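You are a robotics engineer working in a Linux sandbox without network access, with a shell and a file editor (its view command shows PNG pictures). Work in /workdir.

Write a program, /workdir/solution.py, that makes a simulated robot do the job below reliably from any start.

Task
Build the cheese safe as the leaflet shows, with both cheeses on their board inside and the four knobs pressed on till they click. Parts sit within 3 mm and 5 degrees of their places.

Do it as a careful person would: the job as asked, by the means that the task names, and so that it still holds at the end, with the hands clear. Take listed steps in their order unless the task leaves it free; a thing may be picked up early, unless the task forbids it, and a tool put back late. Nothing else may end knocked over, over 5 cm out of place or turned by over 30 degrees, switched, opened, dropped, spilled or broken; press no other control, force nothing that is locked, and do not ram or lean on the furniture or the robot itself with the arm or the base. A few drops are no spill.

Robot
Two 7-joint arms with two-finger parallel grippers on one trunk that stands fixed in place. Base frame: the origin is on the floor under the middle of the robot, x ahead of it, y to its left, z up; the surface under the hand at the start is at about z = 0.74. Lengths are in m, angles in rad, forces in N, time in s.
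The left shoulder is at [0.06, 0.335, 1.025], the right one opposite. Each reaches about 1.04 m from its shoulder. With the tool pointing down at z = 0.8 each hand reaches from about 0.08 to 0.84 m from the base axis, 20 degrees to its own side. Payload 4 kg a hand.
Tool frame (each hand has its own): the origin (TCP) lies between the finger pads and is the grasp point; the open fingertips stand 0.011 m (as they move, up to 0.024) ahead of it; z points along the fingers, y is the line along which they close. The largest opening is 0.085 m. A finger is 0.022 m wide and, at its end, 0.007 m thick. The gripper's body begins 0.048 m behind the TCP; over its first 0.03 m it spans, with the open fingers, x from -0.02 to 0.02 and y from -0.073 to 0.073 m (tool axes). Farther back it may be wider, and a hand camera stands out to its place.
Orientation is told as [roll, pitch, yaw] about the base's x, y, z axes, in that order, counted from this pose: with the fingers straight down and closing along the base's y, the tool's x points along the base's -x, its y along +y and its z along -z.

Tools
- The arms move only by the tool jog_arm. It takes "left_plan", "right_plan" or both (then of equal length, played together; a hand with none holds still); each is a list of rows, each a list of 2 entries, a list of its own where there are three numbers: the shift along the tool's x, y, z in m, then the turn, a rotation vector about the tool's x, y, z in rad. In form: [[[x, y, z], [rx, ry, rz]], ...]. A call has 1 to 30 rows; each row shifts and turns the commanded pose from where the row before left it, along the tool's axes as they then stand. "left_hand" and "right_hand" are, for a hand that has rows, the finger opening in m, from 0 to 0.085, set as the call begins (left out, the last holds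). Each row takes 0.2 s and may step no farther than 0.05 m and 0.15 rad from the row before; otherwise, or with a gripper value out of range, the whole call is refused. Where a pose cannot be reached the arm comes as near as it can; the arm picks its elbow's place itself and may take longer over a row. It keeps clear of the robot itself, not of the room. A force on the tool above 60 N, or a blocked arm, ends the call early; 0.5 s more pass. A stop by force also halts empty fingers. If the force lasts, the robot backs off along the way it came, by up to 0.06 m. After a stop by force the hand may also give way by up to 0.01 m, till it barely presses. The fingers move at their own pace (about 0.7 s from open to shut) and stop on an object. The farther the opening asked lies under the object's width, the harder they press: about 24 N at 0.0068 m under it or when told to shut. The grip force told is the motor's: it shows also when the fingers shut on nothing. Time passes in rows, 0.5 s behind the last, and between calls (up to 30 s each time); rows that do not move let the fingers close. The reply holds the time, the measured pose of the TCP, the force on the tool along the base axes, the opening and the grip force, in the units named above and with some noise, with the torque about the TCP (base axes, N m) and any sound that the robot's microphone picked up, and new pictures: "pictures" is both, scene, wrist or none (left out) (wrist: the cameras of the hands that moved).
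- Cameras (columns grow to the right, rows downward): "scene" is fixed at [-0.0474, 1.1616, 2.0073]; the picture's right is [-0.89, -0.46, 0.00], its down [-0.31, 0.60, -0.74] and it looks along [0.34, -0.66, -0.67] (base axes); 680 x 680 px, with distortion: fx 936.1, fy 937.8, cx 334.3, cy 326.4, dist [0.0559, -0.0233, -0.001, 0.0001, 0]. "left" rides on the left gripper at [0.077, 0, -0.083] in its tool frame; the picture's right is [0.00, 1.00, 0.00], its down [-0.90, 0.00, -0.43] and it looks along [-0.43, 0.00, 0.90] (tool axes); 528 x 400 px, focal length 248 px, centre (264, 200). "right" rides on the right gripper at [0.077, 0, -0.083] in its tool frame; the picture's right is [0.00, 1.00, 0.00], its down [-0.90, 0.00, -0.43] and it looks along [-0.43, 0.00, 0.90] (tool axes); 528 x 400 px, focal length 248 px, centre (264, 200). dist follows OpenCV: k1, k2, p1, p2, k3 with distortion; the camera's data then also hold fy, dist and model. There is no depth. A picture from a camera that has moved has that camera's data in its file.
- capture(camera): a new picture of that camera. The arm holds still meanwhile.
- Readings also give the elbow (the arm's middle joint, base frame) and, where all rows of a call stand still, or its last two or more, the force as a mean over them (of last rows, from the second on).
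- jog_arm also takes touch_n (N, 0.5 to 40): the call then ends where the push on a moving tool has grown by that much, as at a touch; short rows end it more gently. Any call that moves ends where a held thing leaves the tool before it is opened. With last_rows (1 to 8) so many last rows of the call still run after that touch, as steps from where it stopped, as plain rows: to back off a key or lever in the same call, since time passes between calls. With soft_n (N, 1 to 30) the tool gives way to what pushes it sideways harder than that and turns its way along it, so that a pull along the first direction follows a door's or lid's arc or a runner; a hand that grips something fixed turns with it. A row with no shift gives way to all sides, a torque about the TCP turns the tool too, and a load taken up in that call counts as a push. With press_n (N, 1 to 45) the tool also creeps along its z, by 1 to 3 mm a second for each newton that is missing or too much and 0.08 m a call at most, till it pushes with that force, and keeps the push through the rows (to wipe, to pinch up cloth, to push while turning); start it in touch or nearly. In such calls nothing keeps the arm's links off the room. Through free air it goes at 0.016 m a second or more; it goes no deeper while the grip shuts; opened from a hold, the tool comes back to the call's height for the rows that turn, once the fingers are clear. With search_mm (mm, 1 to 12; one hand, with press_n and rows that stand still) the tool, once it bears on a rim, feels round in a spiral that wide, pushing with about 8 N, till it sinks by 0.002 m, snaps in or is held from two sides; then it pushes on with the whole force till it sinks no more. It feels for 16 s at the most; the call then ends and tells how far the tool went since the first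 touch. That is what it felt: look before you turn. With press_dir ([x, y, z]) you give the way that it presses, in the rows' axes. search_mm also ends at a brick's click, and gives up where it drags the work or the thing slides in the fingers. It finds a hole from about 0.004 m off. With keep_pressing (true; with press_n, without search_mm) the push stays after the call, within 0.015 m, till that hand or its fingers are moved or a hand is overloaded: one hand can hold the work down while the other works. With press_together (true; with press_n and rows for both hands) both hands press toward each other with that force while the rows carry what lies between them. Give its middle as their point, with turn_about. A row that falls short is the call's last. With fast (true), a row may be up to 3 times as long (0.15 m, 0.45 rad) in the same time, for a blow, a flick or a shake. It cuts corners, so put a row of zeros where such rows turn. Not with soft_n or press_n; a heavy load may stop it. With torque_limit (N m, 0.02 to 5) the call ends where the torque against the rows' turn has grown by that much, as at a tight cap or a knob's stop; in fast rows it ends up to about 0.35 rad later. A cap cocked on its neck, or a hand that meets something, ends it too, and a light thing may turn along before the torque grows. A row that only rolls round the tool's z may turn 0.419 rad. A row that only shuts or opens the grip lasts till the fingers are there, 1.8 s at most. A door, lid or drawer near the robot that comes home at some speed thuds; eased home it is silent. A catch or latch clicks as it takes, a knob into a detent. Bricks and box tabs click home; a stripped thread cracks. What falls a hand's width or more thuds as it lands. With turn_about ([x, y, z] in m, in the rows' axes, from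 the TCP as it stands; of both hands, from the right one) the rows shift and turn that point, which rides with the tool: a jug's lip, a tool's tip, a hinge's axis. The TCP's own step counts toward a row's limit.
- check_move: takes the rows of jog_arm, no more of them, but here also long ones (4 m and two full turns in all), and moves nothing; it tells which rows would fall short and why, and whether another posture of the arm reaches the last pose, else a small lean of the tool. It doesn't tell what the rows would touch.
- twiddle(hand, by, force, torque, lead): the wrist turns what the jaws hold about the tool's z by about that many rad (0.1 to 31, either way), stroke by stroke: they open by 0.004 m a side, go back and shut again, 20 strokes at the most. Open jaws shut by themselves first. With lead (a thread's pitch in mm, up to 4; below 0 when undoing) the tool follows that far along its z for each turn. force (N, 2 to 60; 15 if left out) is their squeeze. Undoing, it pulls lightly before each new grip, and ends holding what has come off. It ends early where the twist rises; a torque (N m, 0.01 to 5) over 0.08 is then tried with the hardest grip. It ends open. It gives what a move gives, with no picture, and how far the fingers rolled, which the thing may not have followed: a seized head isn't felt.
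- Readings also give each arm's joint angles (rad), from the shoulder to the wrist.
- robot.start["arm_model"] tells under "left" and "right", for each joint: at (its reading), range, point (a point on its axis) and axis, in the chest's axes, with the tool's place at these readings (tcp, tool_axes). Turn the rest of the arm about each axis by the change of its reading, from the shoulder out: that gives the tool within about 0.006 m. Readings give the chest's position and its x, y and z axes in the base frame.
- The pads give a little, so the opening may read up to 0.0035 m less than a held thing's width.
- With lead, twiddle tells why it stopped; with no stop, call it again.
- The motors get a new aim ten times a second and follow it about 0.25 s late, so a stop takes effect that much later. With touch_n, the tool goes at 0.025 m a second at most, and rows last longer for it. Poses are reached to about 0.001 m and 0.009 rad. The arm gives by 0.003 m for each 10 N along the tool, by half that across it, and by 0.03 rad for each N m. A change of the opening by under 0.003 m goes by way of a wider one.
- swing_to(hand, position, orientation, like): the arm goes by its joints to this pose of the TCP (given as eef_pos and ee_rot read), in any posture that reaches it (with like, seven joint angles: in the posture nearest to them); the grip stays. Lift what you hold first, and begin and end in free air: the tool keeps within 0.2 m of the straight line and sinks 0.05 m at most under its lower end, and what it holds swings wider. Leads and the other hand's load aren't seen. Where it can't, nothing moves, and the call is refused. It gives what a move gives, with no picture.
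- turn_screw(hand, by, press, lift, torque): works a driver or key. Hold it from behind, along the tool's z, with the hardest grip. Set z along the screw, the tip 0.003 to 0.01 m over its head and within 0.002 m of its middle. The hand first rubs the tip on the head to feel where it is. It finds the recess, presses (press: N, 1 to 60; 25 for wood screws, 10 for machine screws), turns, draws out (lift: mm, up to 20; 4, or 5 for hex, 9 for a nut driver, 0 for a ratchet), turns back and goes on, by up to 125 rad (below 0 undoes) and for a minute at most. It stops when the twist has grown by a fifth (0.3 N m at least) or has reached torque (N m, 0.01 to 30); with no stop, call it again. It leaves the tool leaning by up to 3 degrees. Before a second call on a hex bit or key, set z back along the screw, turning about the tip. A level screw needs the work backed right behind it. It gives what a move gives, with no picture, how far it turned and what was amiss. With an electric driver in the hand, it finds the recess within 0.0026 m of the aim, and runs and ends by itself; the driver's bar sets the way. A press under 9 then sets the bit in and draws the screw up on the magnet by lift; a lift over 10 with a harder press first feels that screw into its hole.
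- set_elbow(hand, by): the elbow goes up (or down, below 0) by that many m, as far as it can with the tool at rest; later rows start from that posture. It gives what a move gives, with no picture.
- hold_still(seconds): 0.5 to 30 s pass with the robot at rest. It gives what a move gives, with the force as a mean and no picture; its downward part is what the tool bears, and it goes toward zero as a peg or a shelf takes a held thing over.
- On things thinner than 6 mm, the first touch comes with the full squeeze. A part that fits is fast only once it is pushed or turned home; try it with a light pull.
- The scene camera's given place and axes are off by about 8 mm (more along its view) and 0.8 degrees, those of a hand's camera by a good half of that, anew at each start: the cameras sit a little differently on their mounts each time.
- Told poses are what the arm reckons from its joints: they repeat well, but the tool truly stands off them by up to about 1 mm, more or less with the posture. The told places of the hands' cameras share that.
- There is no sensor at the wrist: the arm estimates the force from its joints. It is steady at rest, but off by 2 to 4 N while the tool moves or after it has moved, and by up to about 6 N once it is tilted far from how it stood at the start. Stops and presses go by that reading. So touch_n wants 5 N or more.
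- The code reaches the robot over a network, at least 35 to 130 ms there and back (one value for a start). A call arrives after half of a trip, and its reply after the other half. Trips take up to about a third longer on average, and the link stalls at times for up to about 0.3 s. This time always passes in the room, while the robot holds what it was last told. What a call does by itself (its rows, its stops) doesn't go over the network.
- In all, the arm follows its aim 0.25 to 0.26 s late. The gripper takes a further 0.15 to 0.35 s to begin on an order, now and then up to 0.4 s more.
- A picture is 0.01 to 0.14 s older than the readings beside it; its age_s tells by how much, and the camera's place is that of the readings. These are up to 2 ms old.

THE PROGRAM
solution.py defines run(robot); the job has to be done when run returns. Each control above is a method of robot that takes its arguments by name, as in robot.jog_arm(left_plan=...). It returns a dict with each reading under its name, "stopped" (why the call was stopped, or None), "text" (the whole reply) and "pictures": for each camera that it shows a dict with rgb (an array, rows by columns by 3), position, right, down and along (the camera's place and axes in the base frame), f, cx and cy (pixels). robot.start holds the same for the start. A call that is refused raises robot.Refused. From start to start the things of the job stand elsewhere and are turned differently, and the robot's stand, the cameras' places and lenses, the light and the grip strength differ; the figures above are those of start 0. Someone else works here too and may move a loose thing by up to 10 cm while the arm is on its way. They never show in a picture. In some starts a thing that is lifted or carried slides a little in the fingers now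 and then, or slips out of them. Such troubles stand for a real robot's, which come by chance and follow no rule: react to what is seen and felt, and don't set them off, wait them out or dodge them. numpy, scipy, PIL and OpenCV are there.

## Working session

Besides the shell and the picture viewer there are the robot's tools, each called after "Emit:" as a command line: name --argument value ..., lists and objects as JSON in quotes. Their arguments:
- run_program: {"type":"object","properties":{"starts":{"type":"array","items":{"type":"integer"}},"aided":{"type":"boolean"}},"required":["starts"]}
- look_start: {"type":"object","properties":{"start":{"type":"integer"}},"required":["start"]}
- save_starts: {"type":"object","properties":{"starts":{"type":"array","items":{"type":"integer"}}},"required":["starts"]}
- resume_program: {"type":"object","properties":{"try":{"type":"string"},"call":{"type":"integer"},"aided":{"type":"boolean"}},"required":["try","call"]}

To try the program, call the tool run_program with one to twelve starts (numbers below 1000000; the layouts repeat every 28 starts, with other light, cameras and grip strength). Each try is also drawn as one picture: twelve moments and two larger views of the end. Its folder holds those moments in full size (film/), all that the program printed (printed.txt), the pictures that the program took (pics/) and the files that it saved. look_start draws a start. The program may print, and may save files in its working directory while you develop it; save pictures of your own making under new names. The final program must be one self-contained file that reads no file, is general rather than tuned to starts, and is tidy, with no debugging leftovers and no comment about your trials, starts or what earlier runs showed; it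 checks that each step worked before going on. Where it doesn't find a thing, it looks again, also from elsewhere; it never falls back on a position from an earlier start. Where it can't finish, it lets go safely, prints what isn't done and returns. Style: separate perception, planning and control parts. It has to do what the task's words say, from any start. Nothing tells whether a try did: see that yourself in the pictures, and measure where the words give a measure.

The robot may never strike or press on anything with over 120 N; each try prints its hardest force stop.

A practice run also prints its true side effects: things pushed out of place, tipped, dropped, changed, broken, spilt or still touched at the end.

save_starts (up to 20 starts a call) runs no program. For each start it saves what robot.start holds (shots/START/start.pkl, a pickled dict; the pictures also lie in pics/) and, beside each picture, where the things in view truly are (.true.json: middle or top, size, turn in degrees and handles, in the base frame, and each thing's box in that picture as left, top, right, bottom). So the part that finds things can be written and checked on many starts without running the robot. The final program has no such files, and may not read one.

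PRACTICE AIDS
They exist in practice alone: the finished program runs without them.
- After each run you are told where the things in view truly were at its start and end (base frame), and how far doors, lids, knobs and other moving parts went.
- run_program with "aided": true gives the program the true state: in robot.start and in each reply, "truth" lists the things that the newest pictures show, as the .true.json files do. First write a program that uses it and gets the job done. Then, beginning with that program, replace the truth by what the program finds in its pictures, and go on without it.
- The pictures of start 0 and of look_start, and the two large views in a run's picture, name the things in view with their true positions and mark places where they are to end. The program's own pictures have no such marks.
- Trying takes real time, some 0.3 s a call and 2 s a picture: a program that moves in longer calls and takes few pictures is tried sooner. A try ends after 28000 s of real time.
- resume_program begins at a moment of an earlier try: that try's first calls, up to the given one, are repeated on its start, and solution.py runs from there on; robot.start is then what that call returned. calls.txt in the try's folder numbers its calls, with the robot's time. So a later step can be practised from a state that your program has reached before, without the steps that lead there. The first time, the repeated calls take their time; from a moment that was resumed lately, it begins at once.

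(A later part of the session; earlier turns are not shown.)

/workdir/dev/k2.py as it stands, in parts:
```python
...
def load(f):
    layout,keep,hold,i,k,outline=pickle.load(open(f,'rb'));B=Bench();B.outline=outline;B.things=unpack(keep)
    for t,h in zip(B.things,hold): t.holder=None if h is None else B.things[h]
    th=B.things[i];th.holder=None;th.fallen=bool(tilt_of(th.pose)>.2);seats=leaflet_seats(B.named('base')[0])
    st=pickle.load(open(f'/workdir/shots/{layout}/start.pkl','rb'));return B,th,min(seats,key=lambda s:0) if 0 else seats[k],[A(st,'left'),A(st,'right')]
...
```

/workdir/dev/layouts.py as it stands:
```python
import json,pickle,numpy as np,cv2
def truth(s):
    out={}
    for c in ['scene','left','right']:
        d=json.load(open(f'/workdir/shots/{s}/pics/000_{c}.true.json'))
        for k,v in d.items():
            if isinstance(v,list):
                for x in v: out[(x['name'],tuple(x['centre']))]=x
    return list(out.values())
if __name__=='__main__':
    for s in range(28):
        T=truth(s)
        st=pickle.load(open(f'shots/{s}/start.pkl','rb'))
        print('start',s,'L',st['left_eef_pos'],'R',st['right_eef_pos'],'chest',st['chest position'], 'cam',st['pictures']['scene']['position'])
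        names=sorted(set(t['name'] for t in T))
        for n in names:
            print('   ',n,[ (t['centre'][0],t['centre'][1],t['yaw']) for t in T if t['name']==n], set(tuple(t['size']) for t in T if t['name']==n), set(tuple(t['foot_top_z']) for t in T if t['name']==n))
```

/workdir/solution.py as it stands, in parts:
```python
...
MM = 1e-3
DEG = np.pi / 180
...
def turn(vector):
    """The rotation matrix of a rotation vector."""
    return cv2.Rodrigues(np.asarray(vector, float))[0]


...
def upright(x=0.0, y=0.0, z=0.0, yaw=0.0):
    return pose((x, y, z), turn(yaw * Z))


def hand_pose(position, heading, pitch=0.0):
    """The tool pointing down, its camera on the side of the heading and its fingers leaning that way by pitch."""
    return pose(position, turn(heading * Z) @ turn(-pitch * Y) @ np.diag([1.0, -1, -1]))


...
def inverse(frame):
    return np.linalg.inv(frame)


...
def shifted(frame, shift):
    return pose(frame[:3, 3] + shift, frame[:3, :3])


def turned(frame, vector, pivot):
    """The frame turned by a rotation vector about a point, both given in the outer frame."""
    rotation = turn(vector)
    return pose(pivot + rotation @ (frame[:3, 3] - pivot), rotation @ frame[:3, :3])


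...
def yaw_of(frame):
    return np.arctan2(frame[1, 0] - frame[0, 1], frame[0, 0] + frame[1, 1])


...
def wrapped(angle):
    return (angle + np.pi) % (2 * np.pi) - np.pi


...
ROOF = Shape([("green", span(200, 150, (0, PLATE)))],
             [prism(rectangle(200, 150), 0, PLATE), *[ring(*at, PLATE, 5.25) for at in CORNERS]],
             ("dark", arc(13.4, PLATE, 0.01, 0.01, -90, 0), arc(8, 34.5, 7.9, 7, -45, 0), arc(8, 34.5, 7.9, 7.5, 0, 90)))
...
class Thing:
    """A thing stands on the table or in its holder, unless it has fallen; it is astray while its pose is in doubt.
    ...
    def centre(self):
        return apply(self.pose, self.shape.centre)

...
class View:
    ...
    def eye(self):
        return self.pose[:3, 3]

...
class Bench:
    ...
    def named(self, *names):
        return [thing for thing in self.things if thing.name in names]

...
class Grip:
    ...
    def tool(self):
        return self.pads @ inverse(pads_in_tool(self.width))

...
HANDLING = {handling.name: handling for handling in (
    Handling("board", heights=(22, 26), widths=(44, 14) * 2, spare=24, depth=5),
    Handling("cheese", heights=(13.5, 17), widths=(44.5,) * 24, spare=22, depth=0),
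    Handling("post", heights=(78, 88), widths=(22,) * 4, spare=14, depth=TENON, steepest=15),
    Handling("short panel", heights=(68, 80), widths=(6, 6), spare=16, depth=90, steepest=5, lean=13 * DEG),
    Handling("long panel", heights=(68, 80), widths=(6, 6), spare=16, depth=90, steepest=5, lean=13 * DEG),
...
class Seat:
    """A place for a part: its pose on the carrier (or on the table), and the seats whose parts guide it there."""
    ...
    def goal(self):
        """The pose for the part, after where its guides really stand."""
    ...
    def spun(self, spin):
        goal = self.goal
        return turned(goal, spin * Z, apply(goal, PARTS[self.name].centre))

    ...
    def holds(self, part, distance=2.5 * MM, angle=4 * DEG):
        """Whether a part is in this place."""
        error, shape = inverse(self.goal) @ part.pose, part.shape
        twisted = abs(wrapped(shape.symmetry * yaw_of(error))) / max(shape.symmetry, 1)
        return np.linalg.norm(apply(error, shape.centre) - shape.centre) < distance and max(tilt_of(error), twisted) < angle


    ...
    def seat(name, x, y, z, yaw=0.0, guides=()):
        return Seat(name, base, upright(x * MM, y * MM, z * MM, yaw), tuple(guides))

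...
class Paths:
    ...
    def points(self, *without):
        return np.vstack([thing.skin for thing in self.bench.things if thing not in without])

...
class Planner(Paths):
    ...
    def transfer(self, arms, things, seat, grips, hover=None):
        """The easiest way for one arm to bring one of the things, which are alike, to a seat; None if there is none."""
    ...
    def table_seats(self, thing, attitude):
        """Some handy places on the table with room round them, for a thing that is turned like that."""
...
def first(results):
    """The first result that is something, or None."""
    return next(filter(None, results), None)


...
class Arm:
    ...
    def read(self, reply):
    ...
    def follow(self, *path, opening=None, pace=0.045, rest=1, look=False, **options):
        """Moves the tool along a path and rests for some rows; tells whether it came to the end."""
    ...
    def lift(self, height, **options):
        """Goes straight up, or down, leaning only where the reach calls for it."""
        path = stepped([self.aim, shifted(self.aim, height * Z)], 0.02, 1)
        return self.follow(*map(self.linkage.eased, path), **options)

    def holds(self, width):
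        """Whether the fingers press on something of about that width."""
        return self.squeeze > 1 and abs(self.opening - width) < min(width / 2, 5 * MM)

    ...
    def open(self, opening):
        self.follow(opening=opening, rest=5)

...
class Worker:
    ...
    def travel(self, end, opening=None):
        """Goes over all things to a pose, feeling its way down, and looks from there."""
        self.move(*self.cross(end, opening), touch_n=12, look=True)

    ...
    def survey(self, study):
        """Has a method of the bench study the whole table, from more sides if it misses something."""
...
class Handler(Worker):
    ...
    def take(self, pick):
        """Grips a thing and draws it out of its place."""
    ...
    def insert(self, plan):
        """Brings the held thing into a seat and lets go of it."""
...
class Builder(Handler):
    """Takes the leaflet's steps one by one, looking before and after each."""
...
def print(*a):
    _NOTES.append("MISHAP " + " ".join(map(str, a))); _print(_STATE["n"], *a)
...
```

```bash
cd /workdir/dev; cat > exp/pinch3.py <<'E'

def run(robot):
    class R:
        Refused = robot.Refused; start = robot.start; last = robot.start
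        def __getattr__(s, name):
            def call(**k): s.last = getattr(robot, name)(**k); return s.last
            return call
    r = R(); b = Builder(r); b.survey(b.bench.discover); H = b.bench.height
    rng = np.random.default_rng(int(robot.start['pictures']['left']['rgb'].sum()))
    name = ('short panel', 'long panel')[rng.random() < 0.35]; key = name.split()[0]
    plans = [b.planner.transfer(b.arms, b.bench.named(name), seat, HANDLING[name].grips) for seat in b.planner.table_seats(Thing('roof', ROOF, np.eye(4)), np.eye(4))[:2] for seat in [replace(seat, name=name)]]
    plan = first(plans); arm = plan.arm; b.take(plan); spot = plan.seat.goal[:3, 3]
    end = shifted(plan.seat.spun(plan.spin) @ inverse(b.load.hold), 0.012 * Z); b.travel(end)
    arm.follow(turned(end, 0.35 * end[:3, 0], end[:3, 3])); arm.follow(opening=0.085, rest=5); b.load = None; arm.lift(0.1); arm.follow(hand_pose(spot + 0.15 * Z, yaw_of(arm.tool @ np.diag([1, -1, -1, 1]))), look=True)
    def truth():
        tr = r.last['truth']; tr = tr['things'] if isinstance(tr, dict) else tr
        return min((t for t in tr if key in t['name']), key=lambda t: np.linalg.norm(t['centre'] - arm.tool[:3, 3]))
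    print(name, truth()['centre'], truth()['tilt'])
    for roll, off, shut, press in VARIANTS:
        t = truth(); c = np.array(t['centre']); yaw = t['yaw'] * DEG
        if t['tilt'] != 90: print('tilt', t['tilt']); break
        now = yaw_of(arm.tool @ np.diag([1, -1, -1, 1])); yaw += np.pi * (abs(wrapped(yaw - now)) > np.pi / 2)
        side = 1 if (turn(yaw * Z) @ -Y) @ (c - spot) < 0 else -1
        far = c + side * (0.038 + off * MM) * (turn(yaw * Z) @ -Y)
        def down(z):
            tip = np.array([far[0], far[1], H + z]); return turned(hand_pose(tip + 0.0239 * Z, yaw), side * roll * DEG * (turn(yaw * Z) @ X), tip)
        arm.follow(down(0.03), opening=0.018); arm.follow(down(0.008)); arm.follow(down(-0.004), touch_n=5, rest=3); z0 = arm.tool[2, 3]; f0 = arm.force[2]
        if press: arm.follow(shifted(arm.aim, press * MM * Z))
        arm.follow(opening=shut * MM, rest=6); z1, w1, g1 = arm.tool[2, 3], arm.opening, arm.squeeze
        low = arm.aim; out = f"roll {roll} off {off} shut {shut} up {press}: tip {(z0 - 0.7639) * 1e3:.1f} F{f0} -> {(z1 - z0) * 1e3:+.1f} w{w1 * 1e3:.1f} g{g1}"
        if arm.holds(0.012):
            arm.follow(shifted(low, 0.025 * Z), pace=0.008, rest=2); up = shifted(low, 0.11 * Z)
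            arm.follow(up, turned(up, side * 0.8 * (turn(yaw * Z) @ X), up[:3, 3]), turned(up, 0.6 * (turn(yaw * Z) @ Y), up[:3, 3]), up, shifted(low, 0.03 * Z), look=True)
            out += f" | w{arm.opening * 1e3:.1f} g{arm.squeeze} z{truth()['centre'][2]} t{truth()['tilt']}"
            arm.follow(shifted(low, 0.002 * Z), pace=0.008)
        print(out)
        arm.follow(opening=0.02, rest=4); arm.lift(0.06, look=True)
VARIANTS = [(7, 0, 0, 0), (7, 0, 9, 0), (7, -1.5, 9, 0), (7, 1.5, 9, 0), (4, 0, 9, 0), (10, 0, 9, 0), (7, 0, 8, 0), (7, 0, 10, 0), (7, 0, 9, -1), (7, 0, 9, 0.5), (4, 0, 10, 0), (7, 1.5, 0, 0)]
E
cd /workdir; cat dev/src/*.py dev/exp/pinch3.py > solution.py
```

```text
(no output)
```

Emit:
run_program --starts '[150,142,143,147]' --aided true

```text
start 150: the program ran to its end; ended at 296 s after 106 calls; force stops 0; side effects: none; picture: runs/027_start150/film.png
truly, at the start (base frame, m): cheese safe base middle [0.574, -0.156, 0.757], turned 150.0 degrees; corner post middle [0.494, 0.197, 0.811], turned -89.0 degrees; corner post middle [0.495, 0.147, 0.811], turned -89.0 degrees; corner post middle [0.496, 0.097, 0.811], turned -89.0 degrees; corner post middle [0.497, 0.047, 0.811], turned -89.0 degrees; short gauze panel middle [0.621, -0.432, 0.792], turned -84.0 degrees; short gauze panel middle [0.661, -0.428, 0.792], turned -84.0 degrees; long gauze panel middle [0.701, -0.423, 0.792], turned -84.0 degrees; long gauze panel middle [0.741, -0.419, 0.792], turned -84.0 degrees; cheese board middle [0.43, -0.531, 0.758], turned -106.0 degrees; small goat cheese middle [0.456, -0.358, 0.755], turned 23.0 degrees; small goat cheese middle [0.573, -0.689, 0.755], turned -91.0 degrees; cheese safe roof middle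 [0.627, 0.101, 0.761], turned -88.0 degrees; wooden knob middle [0.8, 0.23, 0.753], turned -143.0 degrees; wooden knob middle [0.797, 0.158, 0.753], turned 178.0 degrees; wooden knob middle [0.814, 0.288, 0.753], turned 29.0 degrees
truly, at the end (base frame, m): cheese safe base middle [0.574, -0.156, 0.757], turned 150.0 degrees; corner post middle [0.494, 0.197, 0.811], turned -89.0 degrees; corner post middle [0.495, 0.147, 0.811], turned -89.0 degrees; corner post middle [0.496, 0.097, 0.811], turned -89.0 degrees; corner post middle [0.497, 0.047, 0.811], turned -89.0 degrees; short gauze panel middle [0.621, -0.432, 0.792], turned -84.0 degrees; short gauze panel middle [0.661, -0.428, 0.792], turned -84.0 degrees; long gauze panel middle [0.59, 0.36, 0.743], turned -150.0 degrees; long gauze panel middle [0.741, -0.419, 0.792], turned -84.0 degrees; cheese board middle [0.43, -0.531, 0.758], turned -106.0 degrees; small goat cheese middle [0.456, -0.358, 0.755], turned 23.0 degrees; small goat cheese middle [0.573, -0.689, 0.755], turned -91.0 degrees; cheese safe roof middle [0.627, 0.101, 0.761], turned -88.0 degrees; wooden knob middle [0.8, 0.23, 0.753], turned -143.0 degrees; wooden knob middle [0.797, 0.158, 0.753], turned 178.0 degrees; wooden knob middle [0.814, 0.288, 0.753], turned 29.0 degrees
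long panel [0.59, 0.36, 0.743] 90
roll 7 off 0 shut 0 up 0: tip 148.8 F0.5 -> +0.1 w0.0 g18.5
roll 7 off 0 shut 9 up 0: tip 171.5 F0.0 -> +0.0 w10.0 g0.1
roll 7 off -1.5 shut 9 up 0: tip 177.3 F0.5 -> +0.1 w8.9 g0.0
roll 7 off 1.5 shut 9 up 0: tip 182.3 F0.6 -> +0.0 w10.0 g0.0
roll 4 off 0 shut 9 up 0: tip 189.5 F-0.7 -> +0.0 w8.9 g0.1
roll 10 off 0 shut 9 up 0: tip 190.4 F0.0 -> +0.1 w9.7 g0.0
roll 7 off 0 shut 8 up 0: tip 192.5 F0.3 -> +0.0 w7.3 g0.0
roll 7 off 0 shut 10 up 0: tip 193.8 F-0.5 -> -0.8 w10.0 g0.1
roll 7 off 0 shut 9 up -1: tip 195.5 F1.1 -> -0.7 w8.1 g0.1
roll 7 off 0 shut 9 up 0.5: tip 198.6 F1.1 -> +0.2 w8.1 g0.1
roll 4 off 0 shut 10 up 0: tip 197.4 F0.2 -> +0.0 w9.2 g0.1
roll 7 off 1.5 shut 0 up 0: tip 196.9 F1.5 -> +0.1 w0.0 g18.4

start 142: the program crashed; ended at 150 s after 26 calls; force stops 0; side effects: cs panel0 is still touched; picture: runs/027_start142/film.png
truly, at the start (base frame, m): cheese safe base middle [0.612, -0.201, 0.757], turned -149.0 degrees; corner post middle [0.509, 0.12, 0.811], turned -96.0 degrees; corner post middle [0.503, 0.071, 0.811], turned -96.0 degrees; corner post middle [0.498, 0.021, 0.811], turned -96.0 degrees; corner post middle [0.493, -0.029, 0.811], turned -96.0 degrees; short gauze panel middle [0.595, -0.438, 0.792], turned -89.0 degrees; short gauze panel middle [0.635, -0.437, 0.792], turned -89.0 degrees; long gauze panel middle [0.675, -0.437, 0.792], turned -89.0 degrees; long gauze panel middle [0.715, -0.437, 0.792], turned -89.0 degrees; cheese board middle [0.479, -0.502, 0.758], turned -44.0 degrees; small goat cheese middle [0.648, -0.64, 0.755], turned 114.0 degrees; small goat cheese middle [0.455, -0.37, 0.755], turned 135.0 degrees; cheese safe roof middle [0.719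, 0.06, 0.761], turned -81.0 degrees; wooden knob middle [0.409, 0.039, 0.753], turned 75.0 degrees; wooden knob middle [0.673, 0.203, 0.753], turned 47.0 degrees; wooden knob middle [0.867, 0.132, 0.753], turned -115.0 degrees
truly, at the end (base frame, m): cheese safe base middle [0.611, -0.195, 0.757], turned -151.0 degrees; corner post middle [0.509, 0.12, 0.811], turned -96.0 degrees; corner post middle [0.503, 0.071, 0.811], turned -96.0 degrees; corner post middle [0.498, 0.021, 0.811], turned -96.0 degrees; corner post middle [0.493, -0.029, 0.811], turned -96.0 degrees; short gauze panel middle [0.582, -0.401, 0.808], turned -90.0 degrees; short gauze panel middle [0.619, -0.406, 0.794], turned -91.0 degrees; long gauze panel middle [0.659, -0.405, 0.794], turned -91.0 degrees; long gauze panel middle [0.699, -0.406, 0.794], turned -91.0 degrees; cheese board middle [0.479, -0.502, 0.758], turned -44.0 degrees; small goat cheese middle [0.648, -0.64, 0.755], turned 114.0 degrees; small goat cheese middle [0.455, -0.37, 0.755], turned 135.0 degrees; cheese safe roof middle [0.719, 0.06, 0.761], turned -81.0 degrees; wooden knob middle [0.409, 0.039, 0.753], turned 75.0 degrees; wooden knob middle [0.673, 0.203, 0.753], turned 47.0 degrees; wooden knob middle [0.867, 0.132, 0.753], turned -115.0 degrees
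Traceback (most recent call last):
  File "solution.py", line 2370, in run
    end = shifted(plan.seat.spun(plan.spin) @ inverse(b.load.hold), 0.012 * Z); b.travel(end)
                                                                                ~~~~~~~~^^^^^
  File "solution.py", line 1873, in travel
    self.move(*self.cross(end, opening), touch_n=12, look=True)
               ~~~~~~~~~~^^^^^^^^^^^^^^
  File "solution.py", line 1868, in cross
    self.move(*route[0], opening=opening, pace=0.033 if self.load else 0.048, look=look)
    ~~~~~~~~~^^^^^^^^^^^^^^^^^^^^^^^^^^^^^^^^^^^^^^^^^^^^^^^^^^^^^^^^^^^^^^^^^^^^^^^^^^^
  File "solution.py", line 1853, in move
    raise Mishap(f"the {self.arm.side} arm was stopped on its way")
<run_path>.Mishap: the left arm was stopped on its way

start 143: the program ran to its end; ended at 295 s after 106 calls; force stops 0; side effects: none; picture: runs/027_start143/film.png
truly, at the start (base frame, m): cheese safe base middle [0.617, -0.151, 0.757], turned -87.0 degrees; corner post middle [0.443, 0.149, 0.811], turned -76.0 degrees; corner post middle [0.456, 0.1, 0.811], turned -76.0 degrees; corner post middle [0.468, 0.052, 0.811], turned -76.0 degrees; corner post middle [0.48, 0.003, 0.811], turned -76.0 degrees; short gauze panel middle [0.54, -0.364, 0.792], turned -93.0 degrees; short gauze panel middle [0.58, -0.366, 0.792], turned -93.0 degrees; long gauze panel middle [0.62, -0.368, 0.792], turned -93.0 degrees; long gauze panel middle [0.66, -0.37, 0.792], turned -93.0 degrees; cheese board middle [0.427, -0.319, 0.758], turned 152.0 degrees; small goat cheese middle [0.556, -0.559, 0.755], turned 3.0 degrees; small goat cheese middle [0.771, -0.558, 0.755], turned -121.0 degrees; cheese safe roof middle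 [0.632, 0.139, 0.761], turned -78.0 degrees; wooden knob middle [0.452, 0.292, 0.753], turned 76.0 degrees; wooden knob middle [0.471, 0.211, 0.753], turned -70.0 degrees; wooden knob middle [0.636, 0.363, 0.753], turned -140.0 degrees
truly, at the end (base frame, m): cheese safe base middle [0.617, -0.151, 0.757], turned -87.0 degrees; corner post middle [0.443, 0.149, 0.811], turned -76.0 degrees; corner post middle [0.456, 0.1, 0.811], turned -76.0 degrees; corner post middle [0.468, 0.052, 0.811], turned -76.0 degrees; corner post middle [0.48, 0.003, 0.811], turned -76.0 degrees; short gauze panel middle [0.82, 0.331, 0.743], turned 51.0 degrees; short gauze panel middle [0.58, -0.366, 0.792], turned -93.0 degrees; long gauze panel middle [0.62, -0.368, 0.792], turned -93.0 degrees; long gauze panel middle [0.66, -0.37, 0.792], turned -93.0 degrees; cheese board middle [0.427, -0.319, 0.758], turned 152.0 degrees; small goat cheese middle [0.556, -0.559, 0.755], turned 3.0 degrees; small goat cheese middle [0.771, -0.558, 0.755], turned -121.0 degrees; cheese safe roof middle [0.632, 0.139, 0.761], turned -78.0 degrees; wooden knob middle [0.452, 0.292, 0.753], turned 76.0 degrees; wooden knob middle [0.471, 0.211, 0.753], turned -70.0 degrees; wooden knob middle [0.636, 0.363, 0.753], turned -140.0 degrees
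short panel [0.82, 0.331, 0.743] 90
roll 7 off 0 shut 0 up 0: tip 126.2 F-0.7 -> +1.3 w0.0 g33.8
roll 7 off 0 shut 9 up 0: tip 141.9 F-0.8 -> -0.1 w7.9 g0.1
roll 7 off -1.5 shut 9 up 0: tip 153.8 F0.4 -> +0.0 w9.4 g0.1
roll 7 off 1.5 shut 9 up 0: tip 154.6 F-0.2 -> -0.1 w8.3 g0.1
roll 4 off 0 shut 9 up 0: tip 150.6 F-0.5 -> +0.0 w9.7 g0.1
roll 10 off 0 shut 9 up 0: tip 167.9 F0.3 -> +0.0 w9.4 g0.0
roll 7 off 0 shut 8 up 0: tip 163.5 F-1.1 -> +0.0 w7.9 g0.0
roll 7 off 0 shut 10 up 0: tip 161.0 F-0.7 -> +0.0 w10.1 g0.0
roll 7 off 0 shut 9 up -1: tip 159.0 F0.5 -> -0.8 w9.7 g0.0
roll 7 off 0 shut 9 up 0.5: tip 157.7 F0.3 -> +0.0 w8.6 g0.0
roll 4 off 0 shut 10 up 0: tip 148.7 F1.4 -> +0.3 w9.7 g0.0
roll 7 off 1.5 shut 0 up 0: tip 160.5 F0.7 -> +0.0 w0.0 g33.6

start 147: the program crashed; ended at 87 s after 18 calls; force stops 0; side effects: none; picture: runs/027_start147/film.png
truly, at the start (base frame, m): cheese safe base middle [0.652, -0.229, 0.757], turned -177.0 degrees; corner post middle [0.504, 0.1, 0.811], turned -118.0 degrees; corner post middle [0.481, 0.056, 0.811], turned -118.0 degrees; corner post middle [0.457, 0.012, 0.811], turned -118.0 degrees; corner post middle [0.434, -0.032, 0.811], turned -118.0 degrees; short gauze panel middle [0.555, -0.444, 0.792], turned -109.0 degrees; short gauze panel middle [0.593, -0.458, 0.792], turned -109.0 degrees; long gauze panel middle [0.631, -0.471, 0.792], turned -109.0 degrees; long gauze panel middle [0.668, -0.484, 0.792], turned -109.0 degrees; cheese board middle [0.441, -0.237, 0.758], turned -79.0 degrees; small goat cheese middle [0.754, -0.67, 0.755], turned 119.0 degrees; small goat cheese middle [0.451, -0.355, 0.755], turned 173.0 degrees; cheese safe roof middle [0.713, 0.091, 0.761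], turned 2.0 degrees; wooden knob middle [0.726, 0.314, 0.753], turned -168.0 degrees; wooden knob middle [0.566, 0.314, 0.753], turned 45.0 degrees; wooden knob middle [0.518, 0.203, 0.753], turned 56.0 degrees
truly, at the end (base frame, m): cheese safe base middle [0.652, -0.229, 0.757], turned -177.0 degrees; corner post middle [0.504, 0.1, 0.811], turned -118.0 degrees; corner post middle [0.481, 0.056, 0.811], turned -118.0 degrees; corner post middle [0.457, 0.012, 0.811], turned -118.0 degrees; corner post middle [0.434, -0.032, 0.811], turned -118.0 degrees; short gauze panel middle [0.555, -0.444, 0.792], turned -109.0 degrees; short gauze panel middle [0.593, -0.458, 0.792], turned -109.0 degrees; long gauze panel middle [0.631, -0.471, 0.792], turned -109.0 degrees; long gauze panel middle [0.668, -0.484, 0.792], turned -109.0 degrees; cheese board middle [0.441, -0.237, 0.758], turned -79.0 degrees; small goat cheese middle [0.754, -0.67, 0.755], turned 119.0 degrees; small goat cheese middle [0.451, -0.355, 0.755], turned 173.0 degrees; cheese safe roof middle [0.713, 0.091, 0.761], turned 2.0 degrees; wooden knob middle [0.726, 0.314, 0.753], turned -168.0 degrees; wooden knob middle [0.566, 0.314, 0.753], turned 45.0 degrees; wooden knob middle [0.518, 0.203, 0.753], turned 56.0 degrees
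Traceback (most recent call last):
  File "solution.py", line 2369, in run
    plan = first(plans); arm = plan.arm; b.take(plan); spot = plan.seat.goal[:3, 3]
                               ^^^^^^^^
AttributeError: 'NoneType' object has no attribute 'arm'
```

```bash
cd /workdir; tail -9 runs/027_start142/calls.txt | cut -c1-260; python - <<'E'
s=open('dev/exp/pinch3.py').read()
a=s.index("    plans = ");b=s.index("    end = shifted")
s=s[:a]+'''    arm = b.arms[1]; thing = min(b.bench.named(name), key=lambda t: t.centre[0]); pts = b.planner.points()[:, :2]
    spots = np.array(list(itertools.product(np.arange(0.44, 0.7, 0.01), np.arange(-0.72, -0.1, 0.01))))
    room = np.minimum(cKDTree(pts).query(spots)[0], list(map(b.bench.margin, spots))); spot = np.r_[spots[room.argmax()], H]; print(spot, room.max())
    plan = b.planner.transfer([arm], [thing], Seat(name, None, upright(*spot)), HANDLING[name].grips); b.take(plan)
'''+s[b:]
s=s.replace("0.35 * end[:3, 0]","0.25 * end[:3, 0]").replace("end = shifted(plan.seat.spun(plan.spin) @ inverse(b.load.hold), 0.012 * Z)","end = shifted(plan.seat.spun(plan.spin) @ inverse(b.load.hold), 0.012 * Z); end = shifted(end, -0.02 * end[:3, 1] * -1)")
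open('dev/exp/pinch3.py','w').write(s)
E
cat dev/src/*.py dev/exp/pinch3.py > solution.py; python - <<'E'
import sys;sys.path.insert(0,'/workdir/dev')
from layouts import truth
import numpy as np,itertools
for s in range(28):
    T=truth(s);R={'cheese safe base':.13,'cheese board':.07,'cheese safe roof':.125,'small goat cheese':.025}
    sp=np.array(list(itertools.product(np.arange(.5,.66,.01),np.arange(-.68,-.2,.01))))
    room=np.min([np.linalg.norm(sp-t['centre'][:2],axis=1)-R.get(t['name'],.08) for t in T],0);print(s,sp[room.argmax()].round(2),room.max().round(3),end=' | ')
E
```

```text
18 88.3 s jog_arm
19 122.8 s swing_to
20 130.7 s jog_arm
21 140.2 s jog_arm
22 141.3 s jog_arm
23 143.1 s jog_arm
24 145.4 s jog_arm
25 147.2 s jog_arm
26 149.5 s jog_arm
0 [ 0.5  -0.68] 0.206 | 1 [ 0.5  -0.61] 0.2 | 2 [ 0.51 -0.68] 0.111 | 3 [ 0.66 -0.68] 0.135 | 4 [ 0.5  -0.68] 0.19 | 5 [ 0.5  -0.68] 0.12 | 6 [ 0.5  -0.68] 0.115 | 7 [ 0.5  -0.68] 0.161 | 8 [ 0.62 -0.68] 0.143 | 9 [ 0.5  -0.68] 0.193 | 10 [ 0.66 -0.61] 0.093 | 11 [ 0.66 -0.68] 0.261 | 12 [ 0.5  -0.68] 0.197 | 13 [ 0.66 -0.68] 0.125 | 14 [ 0.66 -0.68] 0.243 | 15 [ 0.66 -0.68] 0.161 | 16 [ 0.5  -0.68] 0.139 | 17 [ 0.5  -0.68] 0.2 | 18 [ 0.5  -0.68] 0.231 | 19 [ 0.5  -0.68] 0.14 | 20 [ 0.63 -0.6 ] 0.058 | 21 [ 0.55 -0.68] 0.149 | 22 [ 0.66 -0.68] 0.149 | 23 [ 0.5  -0.68] 0.121 | 24 [ 0.5  -0.68] 0.219 | 25 [ 0.65 -0.68] 0.125 | 26 [ 0.5  -0.68] 0.175 | 27 [ 0.66 -0.68] 0.192 | 
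```

Emit:
run_program --starts '[11,14,18]' --aided true

```text
start 11: the program ran to its end; ended at 371 s after 142 calls; force stops 0; side effects: none; picture: runs/028_start11/film.png
truly, at the start (base frame, m): cheese safe base middle [0.476, -0.045, 0.757], turned 179.0 degrees; corner post middle [0.459, 0.238, 0.811], turned -97.0 degrees; corner post middle [0.454, 0.188, 0.811], turned -97.0 degrees; corner post middle [0.448, 0.138, 0.811], turned -97.0 degrees; corner post middle [0.442, 0.089, 0.811], turned -97.0 degrees; short gauze panel middle [0.582, -0.343, 0.792], turned -87.0 degrees; short gauze panel middle [0.622, -0.341, 0.792], turned -87.0 degrees; long gauze panel middle [0.662, -0.338, 0.792], turned -87.0 degrees; long gauze panel middle [0.702, -0.336, 0.792], turned -87.0 degrees; cheese board middle [0.399, -0.243, 0.758], turned -64.0 degrees; small goat cheese middle [0.511, -0.21, 0.755], turned -125.0 degrees; small goat cheese middle [0.457, -0.412, 0.755], turned -75.0 degrees; cheese safe roof middle [0.594, 0.198, 0.761], turned -90.0 degrees; wooden knob middle [0.55, 0.406, 0.753], turned 145.0 degrees; wooden knob middle [0.381, 0.089, 0.753], turned -78.0 degrees; wooden knob middle [0.752, 0.156, 0.753], turned -63.0 degrees
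truly, at the end (base frame, m): cheese safe base middle [0.476, -0.045, 0.757], turned 179.0 degrees; corner post middle [0.459, 0.238, 0.811], turned -97.0 degrees; corner post middle [0.454, 0.188, 0.811], turned -97.0 degrees; corner post middle [0.448, 0.138, 0.811], turned -97.0 degrees; corner post middle [0.442, 0.089, 0.811], turned -97.0 degrees; short gauze panel middle [0.582, -0.343, 0.792], turned -87.0 degrees; short gauze panel middle [0.622, -0.341, 0.792], turned -87.0 degrees; long gauze panel middle [0.504, -0.622, 0.743], turned -30.0 degrees; long gauze panel middle [0.702, -0.336, 0.792], turned -87.0 degrees; cheese board middle [0.399, -0.243, 0.758], turned -64.0 degrees; small goat cheese middle [0.511, -0.21, 0.755], turned -125.0 degrees; small goat cheese middle [0.457, -0.412, 0.755], turned -75.0 degrees; cheese safe roof middle [0.594, 0.198, 0.761], turned -90.0 degrees; wooden knob middle [0.55, 0.406, 0.753], turned 145.0 degrees; wooden knob middle [0.381, 0.089, 0.753], turned -78.0 degrees; wooden knob middle [0.752, 0.156, 0.753], turned -63.0 degrees
[ 0.52       -0.59        0.74172015] 0.1677615607452922
long panel [0.502, -0.618, 0.743] 90
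roll 7 off 0 shut 0 up 0: tip 2.5 F1.2 -> +0.6 w11.2 g29.4 | w11.2 g29.7 z0.772 t91
roll 7 off 0 shut 9 up 0: tip 2.5 F2.0 -> +0.5 w11.2 g13.3 | w11.2 g13.1 z0.772 t90
roll 7 off -1.5 shut 9 up 0: tip 2.4 F1.5 -> +0.9 w11.2 g5.1 | w11.2 g5.5 z0.772 t90
roll 7 off 1.5 shut 9 up 0: tip 2.5 F0.8 -> +0.8 w11.2 g3.7 | w11.2 g3.9 z0.772 t90
roll 4 off 0 shut 9 up 0: tip 3.2 F1.0 -> +0.4 w10.8 g13.5 | w10.8 g12.7 z0.772 t91
roll 10 off 0 shut 9 up 0: tip 2.5 F1.5 -> +0.0 w11.2 g7.7 | w11.2 g7.7 z0.773 t90
roll 7 off 0 shut 8 up 0: tip 2.5 F1.3 -> +0.6 w11.2 g8.5 | w11.2 g8.7 z0.772 t90
roll 7 off 0 shut 10 up 0: tip 2.5 F2.4 -> +0.5 w11.2 g2.1 | w11.2 g2.1 z0.771 t91
roll 7 off 0 shut 9 up -1: tip 2.3 F1.0 -> +0.5 w11.2 g12.4 | w11.2 g12.4 z0.771 t90
roll 7 off 0 shut 9 up 0.5: tip 2.2 F0.6 -> +0.9 w11.2 g5.8 | w11.2 g5.8 z0.773 t90
roll 4 off 0 shut 10 up 0: tip 3.2 F1.7 -> +0.4 w11.2 g1.5 | w11.2 g1.9 z0.772 t90
roll 7 off 1.5 shut 0 up 0: tip 2.4 F1.6 -> +0.8 w11.2 g29.4 | w11.2 g30.1 z0.772 t90

start 14: the program ran to its end; ended at 365 s after 140 calls; force stops 0; side effects: none; picture: runs/028_start14/film.png
truly, at the start (base frame, m): cheese safe base middle [0.553, 0.01, 0.757], turned -163.0 degrees; corner post middle [0.513, 0.31, 0.811], turned -100.0 degrees; corner post middle [0.504, 0.261, 0.811], turned -100.0 degrees; corner post middle [0.495, 0.212, 0.811], turned -100.0 degrees; corner post middle [0.486, 0.163, 0.811], turned -100.0 degrees; short gauze panel middle [0.615, -0.248, 0.792], turned -92.0 degrees; short gauze panel middle [0.655, -0.249, 0.792], turned -92.0 degrees; long gauze panel middle [0.695, -0.25, 0.792], turned -92.0 degrees; long gauze panel middle [0.735, -0.252, 0.792], turned -92.0 degrees; cheese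 board middle [0.49, -0.21, 0.758], turned 28.0 degrees; small goat cheese middle [0.481, -0.48, 0.755], turned 128.0 degrees; small goat cheese middle [0.514, -0.355, 0.755], turned -93.0 degrees; cheese safe roof middle [0.645, 0.255, 0.761], turned -90.0 degrees; wooden knob middle [0.777, 0.354, 0.753], turned 130.0 degrees; wooden knob middle [0.709, 0.403, 0.753], turned -73.0 degrees; wooden knob middle [0.777, 0.113, 0.753], turned 177.0 degrees
truly, at the end (base frame, m): cheese safe base middle [0.553, 0.01, 0.757], turned -163.0 degrees; corner post middle [0.513, 0.31, 0.811], turned -100.0 degrees; corner post middle [0.504, 0.261, 0.811], turned -100.0 degrees; corner post middle [0.495, 0.212, 0.811], turned -100.0 degrees; corner post middle [0.486, 0.163, 0.811], turned -100.0 degrees; short gauze panel middle [0.654, -0.53, 0.743], turned 165.0 degrees; short gauze panel middle [0.655, -0.249, 0.792], turned -92.0 degrees; long gauze panel middle [0.695, -0.25, 0.792], turned -92.0 degrees; long gauze panel middle [0.735, -0.252, 0.792], turned -92.0 degrees; cheese board middle [0.49, -0.21, 0.758], turned 28.0 degrees; small goat cheese middle [0.481, -0.48, 0.755], turned 128.0 degrees; small goat cheese middle [0.514, -0.355, 0.755], turned -93.0 degrees; cheese safe roof middle [0.645, 0.255, 0.761], turned -90.0 degrees; wooden knob middle [0.777, 0.354, 0.753], turned 130.0 degrees; wooden knob middle [0.709, 0.403, 0.753], turned -73.0 degrees; wooden knob middle [0.777, 0.113, 0.753], turned 177.0 degrees
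[ 0.66       -0.5         0.74092005] 0.15584460089189314
short panel [0.649, -0.543, 0.743] 90
roll 7 off 0 shut 0 up 0: tip 2.5 F1.1 -> +0.8 w11.2 g24.3 | w11.2 g24.5 z0.871 t67
roll 7 off 0 shut 9 up 0: tip 2.6 F4.0 -> +0.7 w11.2 g11.2 | w11.2 g10.9 z0.872 t67
roll 7 off -1.5 shut 9 up 0: tip 2.6 F3.2 -> +0.6 w11.2 g10.8 | w11.2 g10.9 z0.87 t67
roll 7 off 1.5 shut 9 up 0: tip 2.4 F3.7 -> +0.5 w11.2 g11.2 | w11.2 g10.7 z0.872 t67
roll 4 off 0 shut 9 up 0: tip 3.4 F3.0 -> +0.3 w10.9 g11.5 | w11.2 g11.3 z0.87 t67
roll 10 off 0 shut 9 up 0: tip 2.6 F2.3 -> +0.2 w11.2 g11.8 | w11.2 g11.7 z0.872 t67
roll 7 off 0 shut 8 up 0: tip 2.5 F3.3 -> +0.5 w11.2 g11.1 | w11.2 g11.3 z0.87 t67
roll 7 off 0 shut 10 up 0: tip 2.6 F3.1 -> +0.5 w11.2 g2.4 | w11.2 g2.4 z0.87 t67
roll 7 off 0 shut 9 up -1: tip 2.7 F2.5 -> +0.4 w11.2 g11.6 | w11.2 g10.9 z0.871 t67
roll 7 off 0 shut 9 up 0.5: tip 2.6 F2.2 -> +0.6 w11.2 g11.8 | w11.2 g11.8 z0.872 t66
roll 4 off 0 shut 10 up 0: tip 3.3 F3.8 -> +0.4 w11.2 g1.5 | w10.4 g0.0 z0.743 t90
roll 7 off 1.5 shut 0 up 0: tip 2.6 F4.0 -> +0.4 w11.2 g24.4 | w11.2 g25.1 z0.872 t66

start 18: the program ran to its end; ended at 362 s after 140 calls; force stops 0; side effects: none; picture: runs/028_start18/film.png
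truly, at the start (base frame, m): cheese safe base middle [0.677, -0.069, 0.757], turned -88.0 degrees; corner post middle [0.52, 0.288, 0.811], turned -79.0 degrees; corner post middle [0.529, 0.239, 0.811], turned -79.0 degrees; corner post middle [0.539, 0.19, 0.811], turned -79.0 degrees; corner post middle [0.548, 0.141, 0.811], turned -79.0 degrees; short gauze panel middle [0.625, -0.283, 0.792], turned -95.0 degrees; short gauze panel middle [0.665, -0.286, 0.792], turned -95.0 degrees; long gauze panel middle [0.705, -0.29, 0.792], turned -95.0 degrees; long gauze panel middle [0.745, -0.293, 0.792], turned -95.0 degrees; cheese board middle [0.498, -0.229, 0.758], turned -33.0 degrees; small goat cheese middle [0.623, -0.456, 0.755], turned 47.0 degrees; small goat cheese middle [0.834, -0.409, 0.755], turned 145.0 degrees; cheese safe roof middle [0.756, 0.147, 0.761], turned 174.0 degrees; wooden knob middle [0.578, 0.463, 0.753], turned 2.0 degrees; wooden knob middle [0.612, 0.324, 0.753], turned 10.0 degrees; wooden knob middle [0.705, 0.266, 0.753], turned 32.0 degrees
truly, at the end (base frame, m): cheese safe base middle [0.677, -0.069, 0.757], turned -88.0 degrees; corner post middle [0.52, 0.288, 0.811], turned -79.0 degrees; corner post middle [0.529, 0.239, 0.811], turned -79.0 degrees; corner post middle [0.539, 0.19, 0.811], turned -79.0 degrees; corner post middle [0.548, 0.141, 0.811], turned -79.0 degrees; short gauze panel middle [0.529, -0.616, 0.743], turned 152.0 degrees; short gauze panel middle [0.665, -0.286, 0.792], turned -95.0 degrees; long gauze panel middle [0.705, -0.29, 0.792], turned -95.0 degrees; long gauze panel middle [0.745, -0.293, 0.792], turned -95.0 degrees; small goat cheese middle [0.623, -0.456, 0.755], turned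 47.0 degrees; small goat cheese middle [0.834, -0.409, 0.755], turned 145.0 degrees; cheese safe roof middle [0.756, 0.147, 0.761], turned 174.0 degrees; wooden knob middle [0.578, 0.463, 0.753], turned 2.0 degrees; wooden knob middle [0.612, 0.324, 0.753], turned 10.0 degrees; wooden knob middle [0.705, 0.266, 0.753], turned 32.0 degrees; wooden knob middle [0.764, 0.277, 0.753], turned -140.0 degrees
[ 0.53       -0.58        0.73976524] 0.125
short panel [0.516, -0.615, 0.743] 90
roll 7 off 0 shut 0 up 0: tip 1.8 F1.8 -> +0.9 w10.8 g41.7 | w10.8 g41.5 z0.775 t86
roll 7 off 0 shut 9 up 0: tip 1.8 F1.3 -> +0.5 w11.2 g18.9 | w11.2 g17.7 z0.773 t89
roll 7 off -1.5 shut 9 up 0: tip 5.8 F0.6 -> +0.1 w8.0 g0.0
roll 7 off 1.5 shut 9 up 0: tip 1.8 F2.6 -> +0.9 w11.2 g7.3 | w11.2 g6.8 z0.772 t91
roll 4 off 0 shut 9 up 0: tip 2.6 F1.0 -> +0.5 w10.8 g6.4 | w10.8 g6.0 z0.771 t90
roll 10 off 0 shut 9 up 0: tip 1.6 F0.4 -> +0.1 w11.2 g9.3 | w11.2 g8.9 z0.773 t90
roll 7 off 0 shut 8 up 0: tip 1.7 F1.7 -> +0.8 w11.2 g20.6 | w11.2 g19.4 z0.772 t90
roll 7 off 0 shut 10 up 0: tip 2.2 F2.1 -> +0.5 w11.2 g3.7 | w11.2 g4.3 z0.772 t90
roll 7 off 0 shut 9 up -1: tip 1.9 F1.9 -> +0.7 w11.2 g9.8 | w11.2 g9.5 z0.771 t90
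roll 7 off 0 shut 9 up 0.5: tip 2.2 F0.7 -> +0.7 w11.2 g6.3 | w8.8 g0.0 z0.743 t90
roll 4 off 0 shut 10 up 0: tip 2.6 F2.1 -> +0.5 w11.2 g1.5 | w11.2 g1.6 z0.858 t88
roll 7 off 1.5 shut 0 up 0: tip 2.0 F0.8 -> +0.7 w11.2 g41.8 | w11.2 g42.0 z0.857 t87
```

View /workdir/runs/027_start142/film.png

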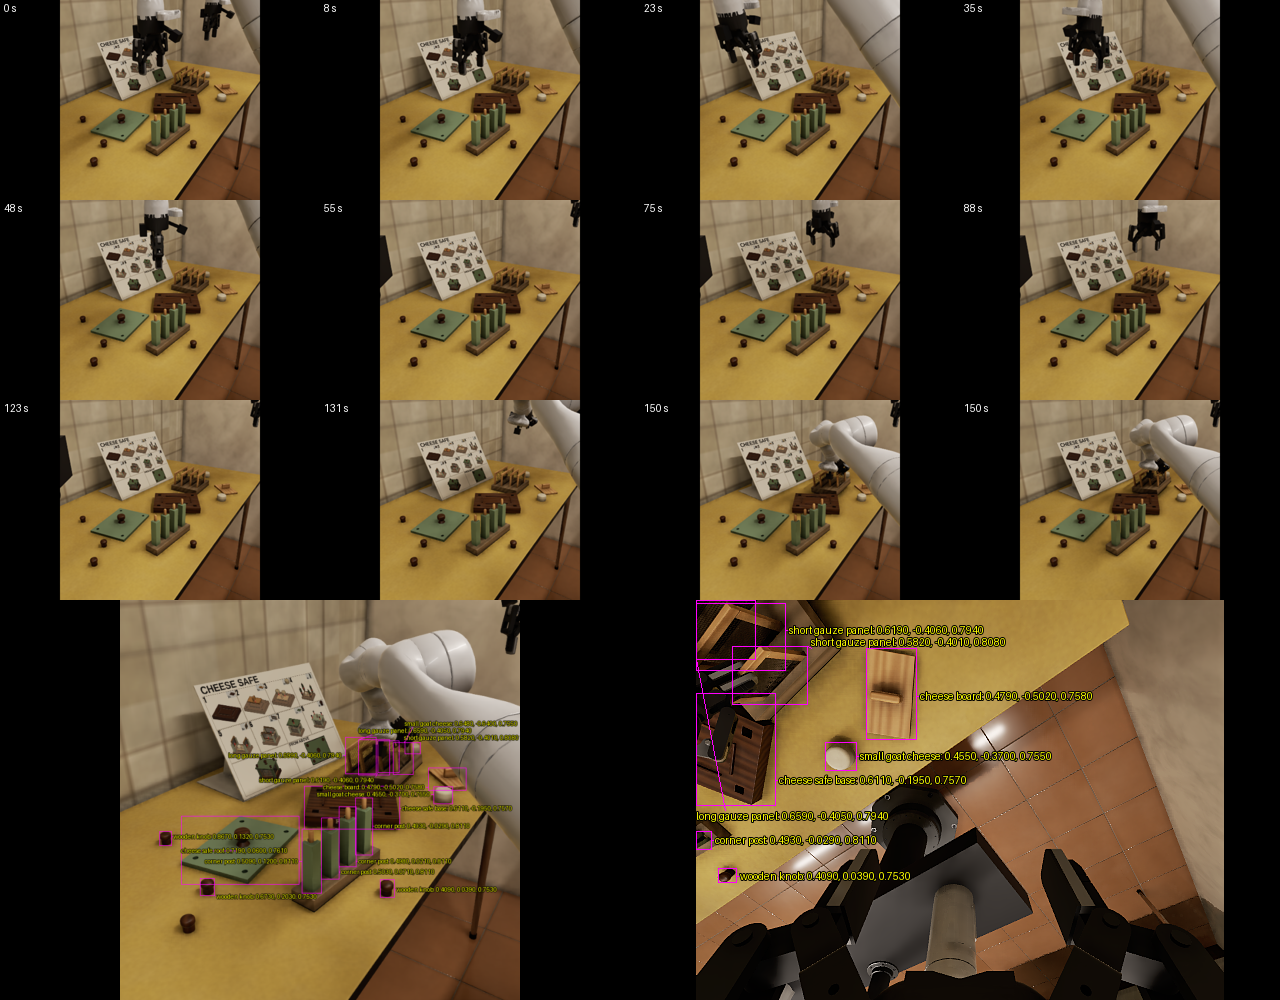

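```bash
cd /workdir/dev
export OMP_NUM_THREADS=1; (python r1.py 026_start140 026_start144 026_start145 026_start143 > /tmp/o1 &  python r1.py 026_start151 026_start148 026_start149 > /tmp/o2; wait); cat /tmp/o1 /tmp/o2 | cut -c1-150
```

```text
start151 31 3 board [0.80 1mm t0/0] [0.79 1mm t1/0] [0.79 1mm t1/0] 2s
start151 42 3 board [0.79 1mm t0/0] [0.78 1mm t0/0] [0.78 27mm t180/0] 2s
start151 105 3 post [0.47 23mm t179/0] [0.37 6mm t173/0] [0.35 3mm t10/0] 1s
start151 114 8 post [0.44 23mm t179/0] [0.41 28mm t0/0] [0.32 38mm t154/0] 3s
start151 114 16 post [0.52 23mm t1/0] [0.50 15mm t179/0] [0.29 55mm t0/0] 6s
start148 22 3 board [0.77 1mm t2/0] [0.77 1mm t2/0] [0.76 1mm t0/0] 3s
start148 33 3 board [0.86 358mm t2/0] [0.78 2mm t0/0] [0.78 1mm t0/0] 3s
start148 41 3 board [0.80 1mm t0/0] [0.57 361mm t2/0] [0.55 94mm t145/0] 3s
start148 72 3 cheese [0.77 2mm t0/0] [0.77 3mm t177/0] [0.58 2mm t76/0] 4s
start148 245 3 long panel [0.49 258mm t137/40] [0.44 200mm t42/40] [0.35 216mm t120/40] 2s
start148 253 3 long panel [0.58 393mm t5/0] [0.52 380mm t5/0] [0.51 412mm t5/0] 2s
start148 264 8 long panel [0.59 129mm t6/40] [0.39 111mm t0/0] [0.37 571mm t32/0] 4s
start148 264 16 long panel [0.36 113mm t0/0] [0.36 127mm t0/40] [0.26 635mm t31/0] 10s
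start149 46 3 cheese [0.70 10mm t0/106] [0.34 34mm t87/106] [0.33 58mm t95/106] 8s
start149 54 3 cheese [0.71 1mm t100/106] [0.71 1mm t79/106] [0.71 1mm t79/106] 5s
start149 105 3 cheese [0.87 2mm t2/180] [0.84 1mm t0/180] [0.81 2mm t177/180] 6s
start149 314 3 roof [0.19 65mm t0/14] [0.13 103mm t114/14] [0.12 104mm t122/14] 5s
start149 323 8 roof [0.45 149mm t0/14] [0.24 65mm t0/14] [0.20 41mm t69/14] 11s
start149 323 16 roof [0.23 65mm t0/14] [0.21 144mm t0/14] [0.19 105mm t108/14] 19sTraceback (most recent call last):
  File "/workdir/dev/r1.py", line 30, in <module>
    print(run[4:],f['ns'][0],len(views),part.name,' '.join(f'[{m:.2f} {err(t,T)}]' for m,t in S),f'{time.time()-t0:.0f}s',flush=True)
                                                  ~~~~~~~~^^^^^^^^^^^^^^^^^^^^^^^^^^^^^^^^^^^^^^
  File "/workdir/dev/r1.py", line 30, in <genexpr>
    print(run[4:],f['ns'][0],len(views),part.name,' '.join(f'[{m:.2f} {err(t,T)}]' for m,t in S),f'{time.time()-t0:.0f}s',flush=True)
                                                                       ~~~^^^^^
  File "/workdir/dev/r1.py", line 20, in err
    m=[x for x in T if NAMES[x['name']]==t.name]
                       ~~~~~^^^^^^^^^^^
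KeyError: 'panel holder'
```

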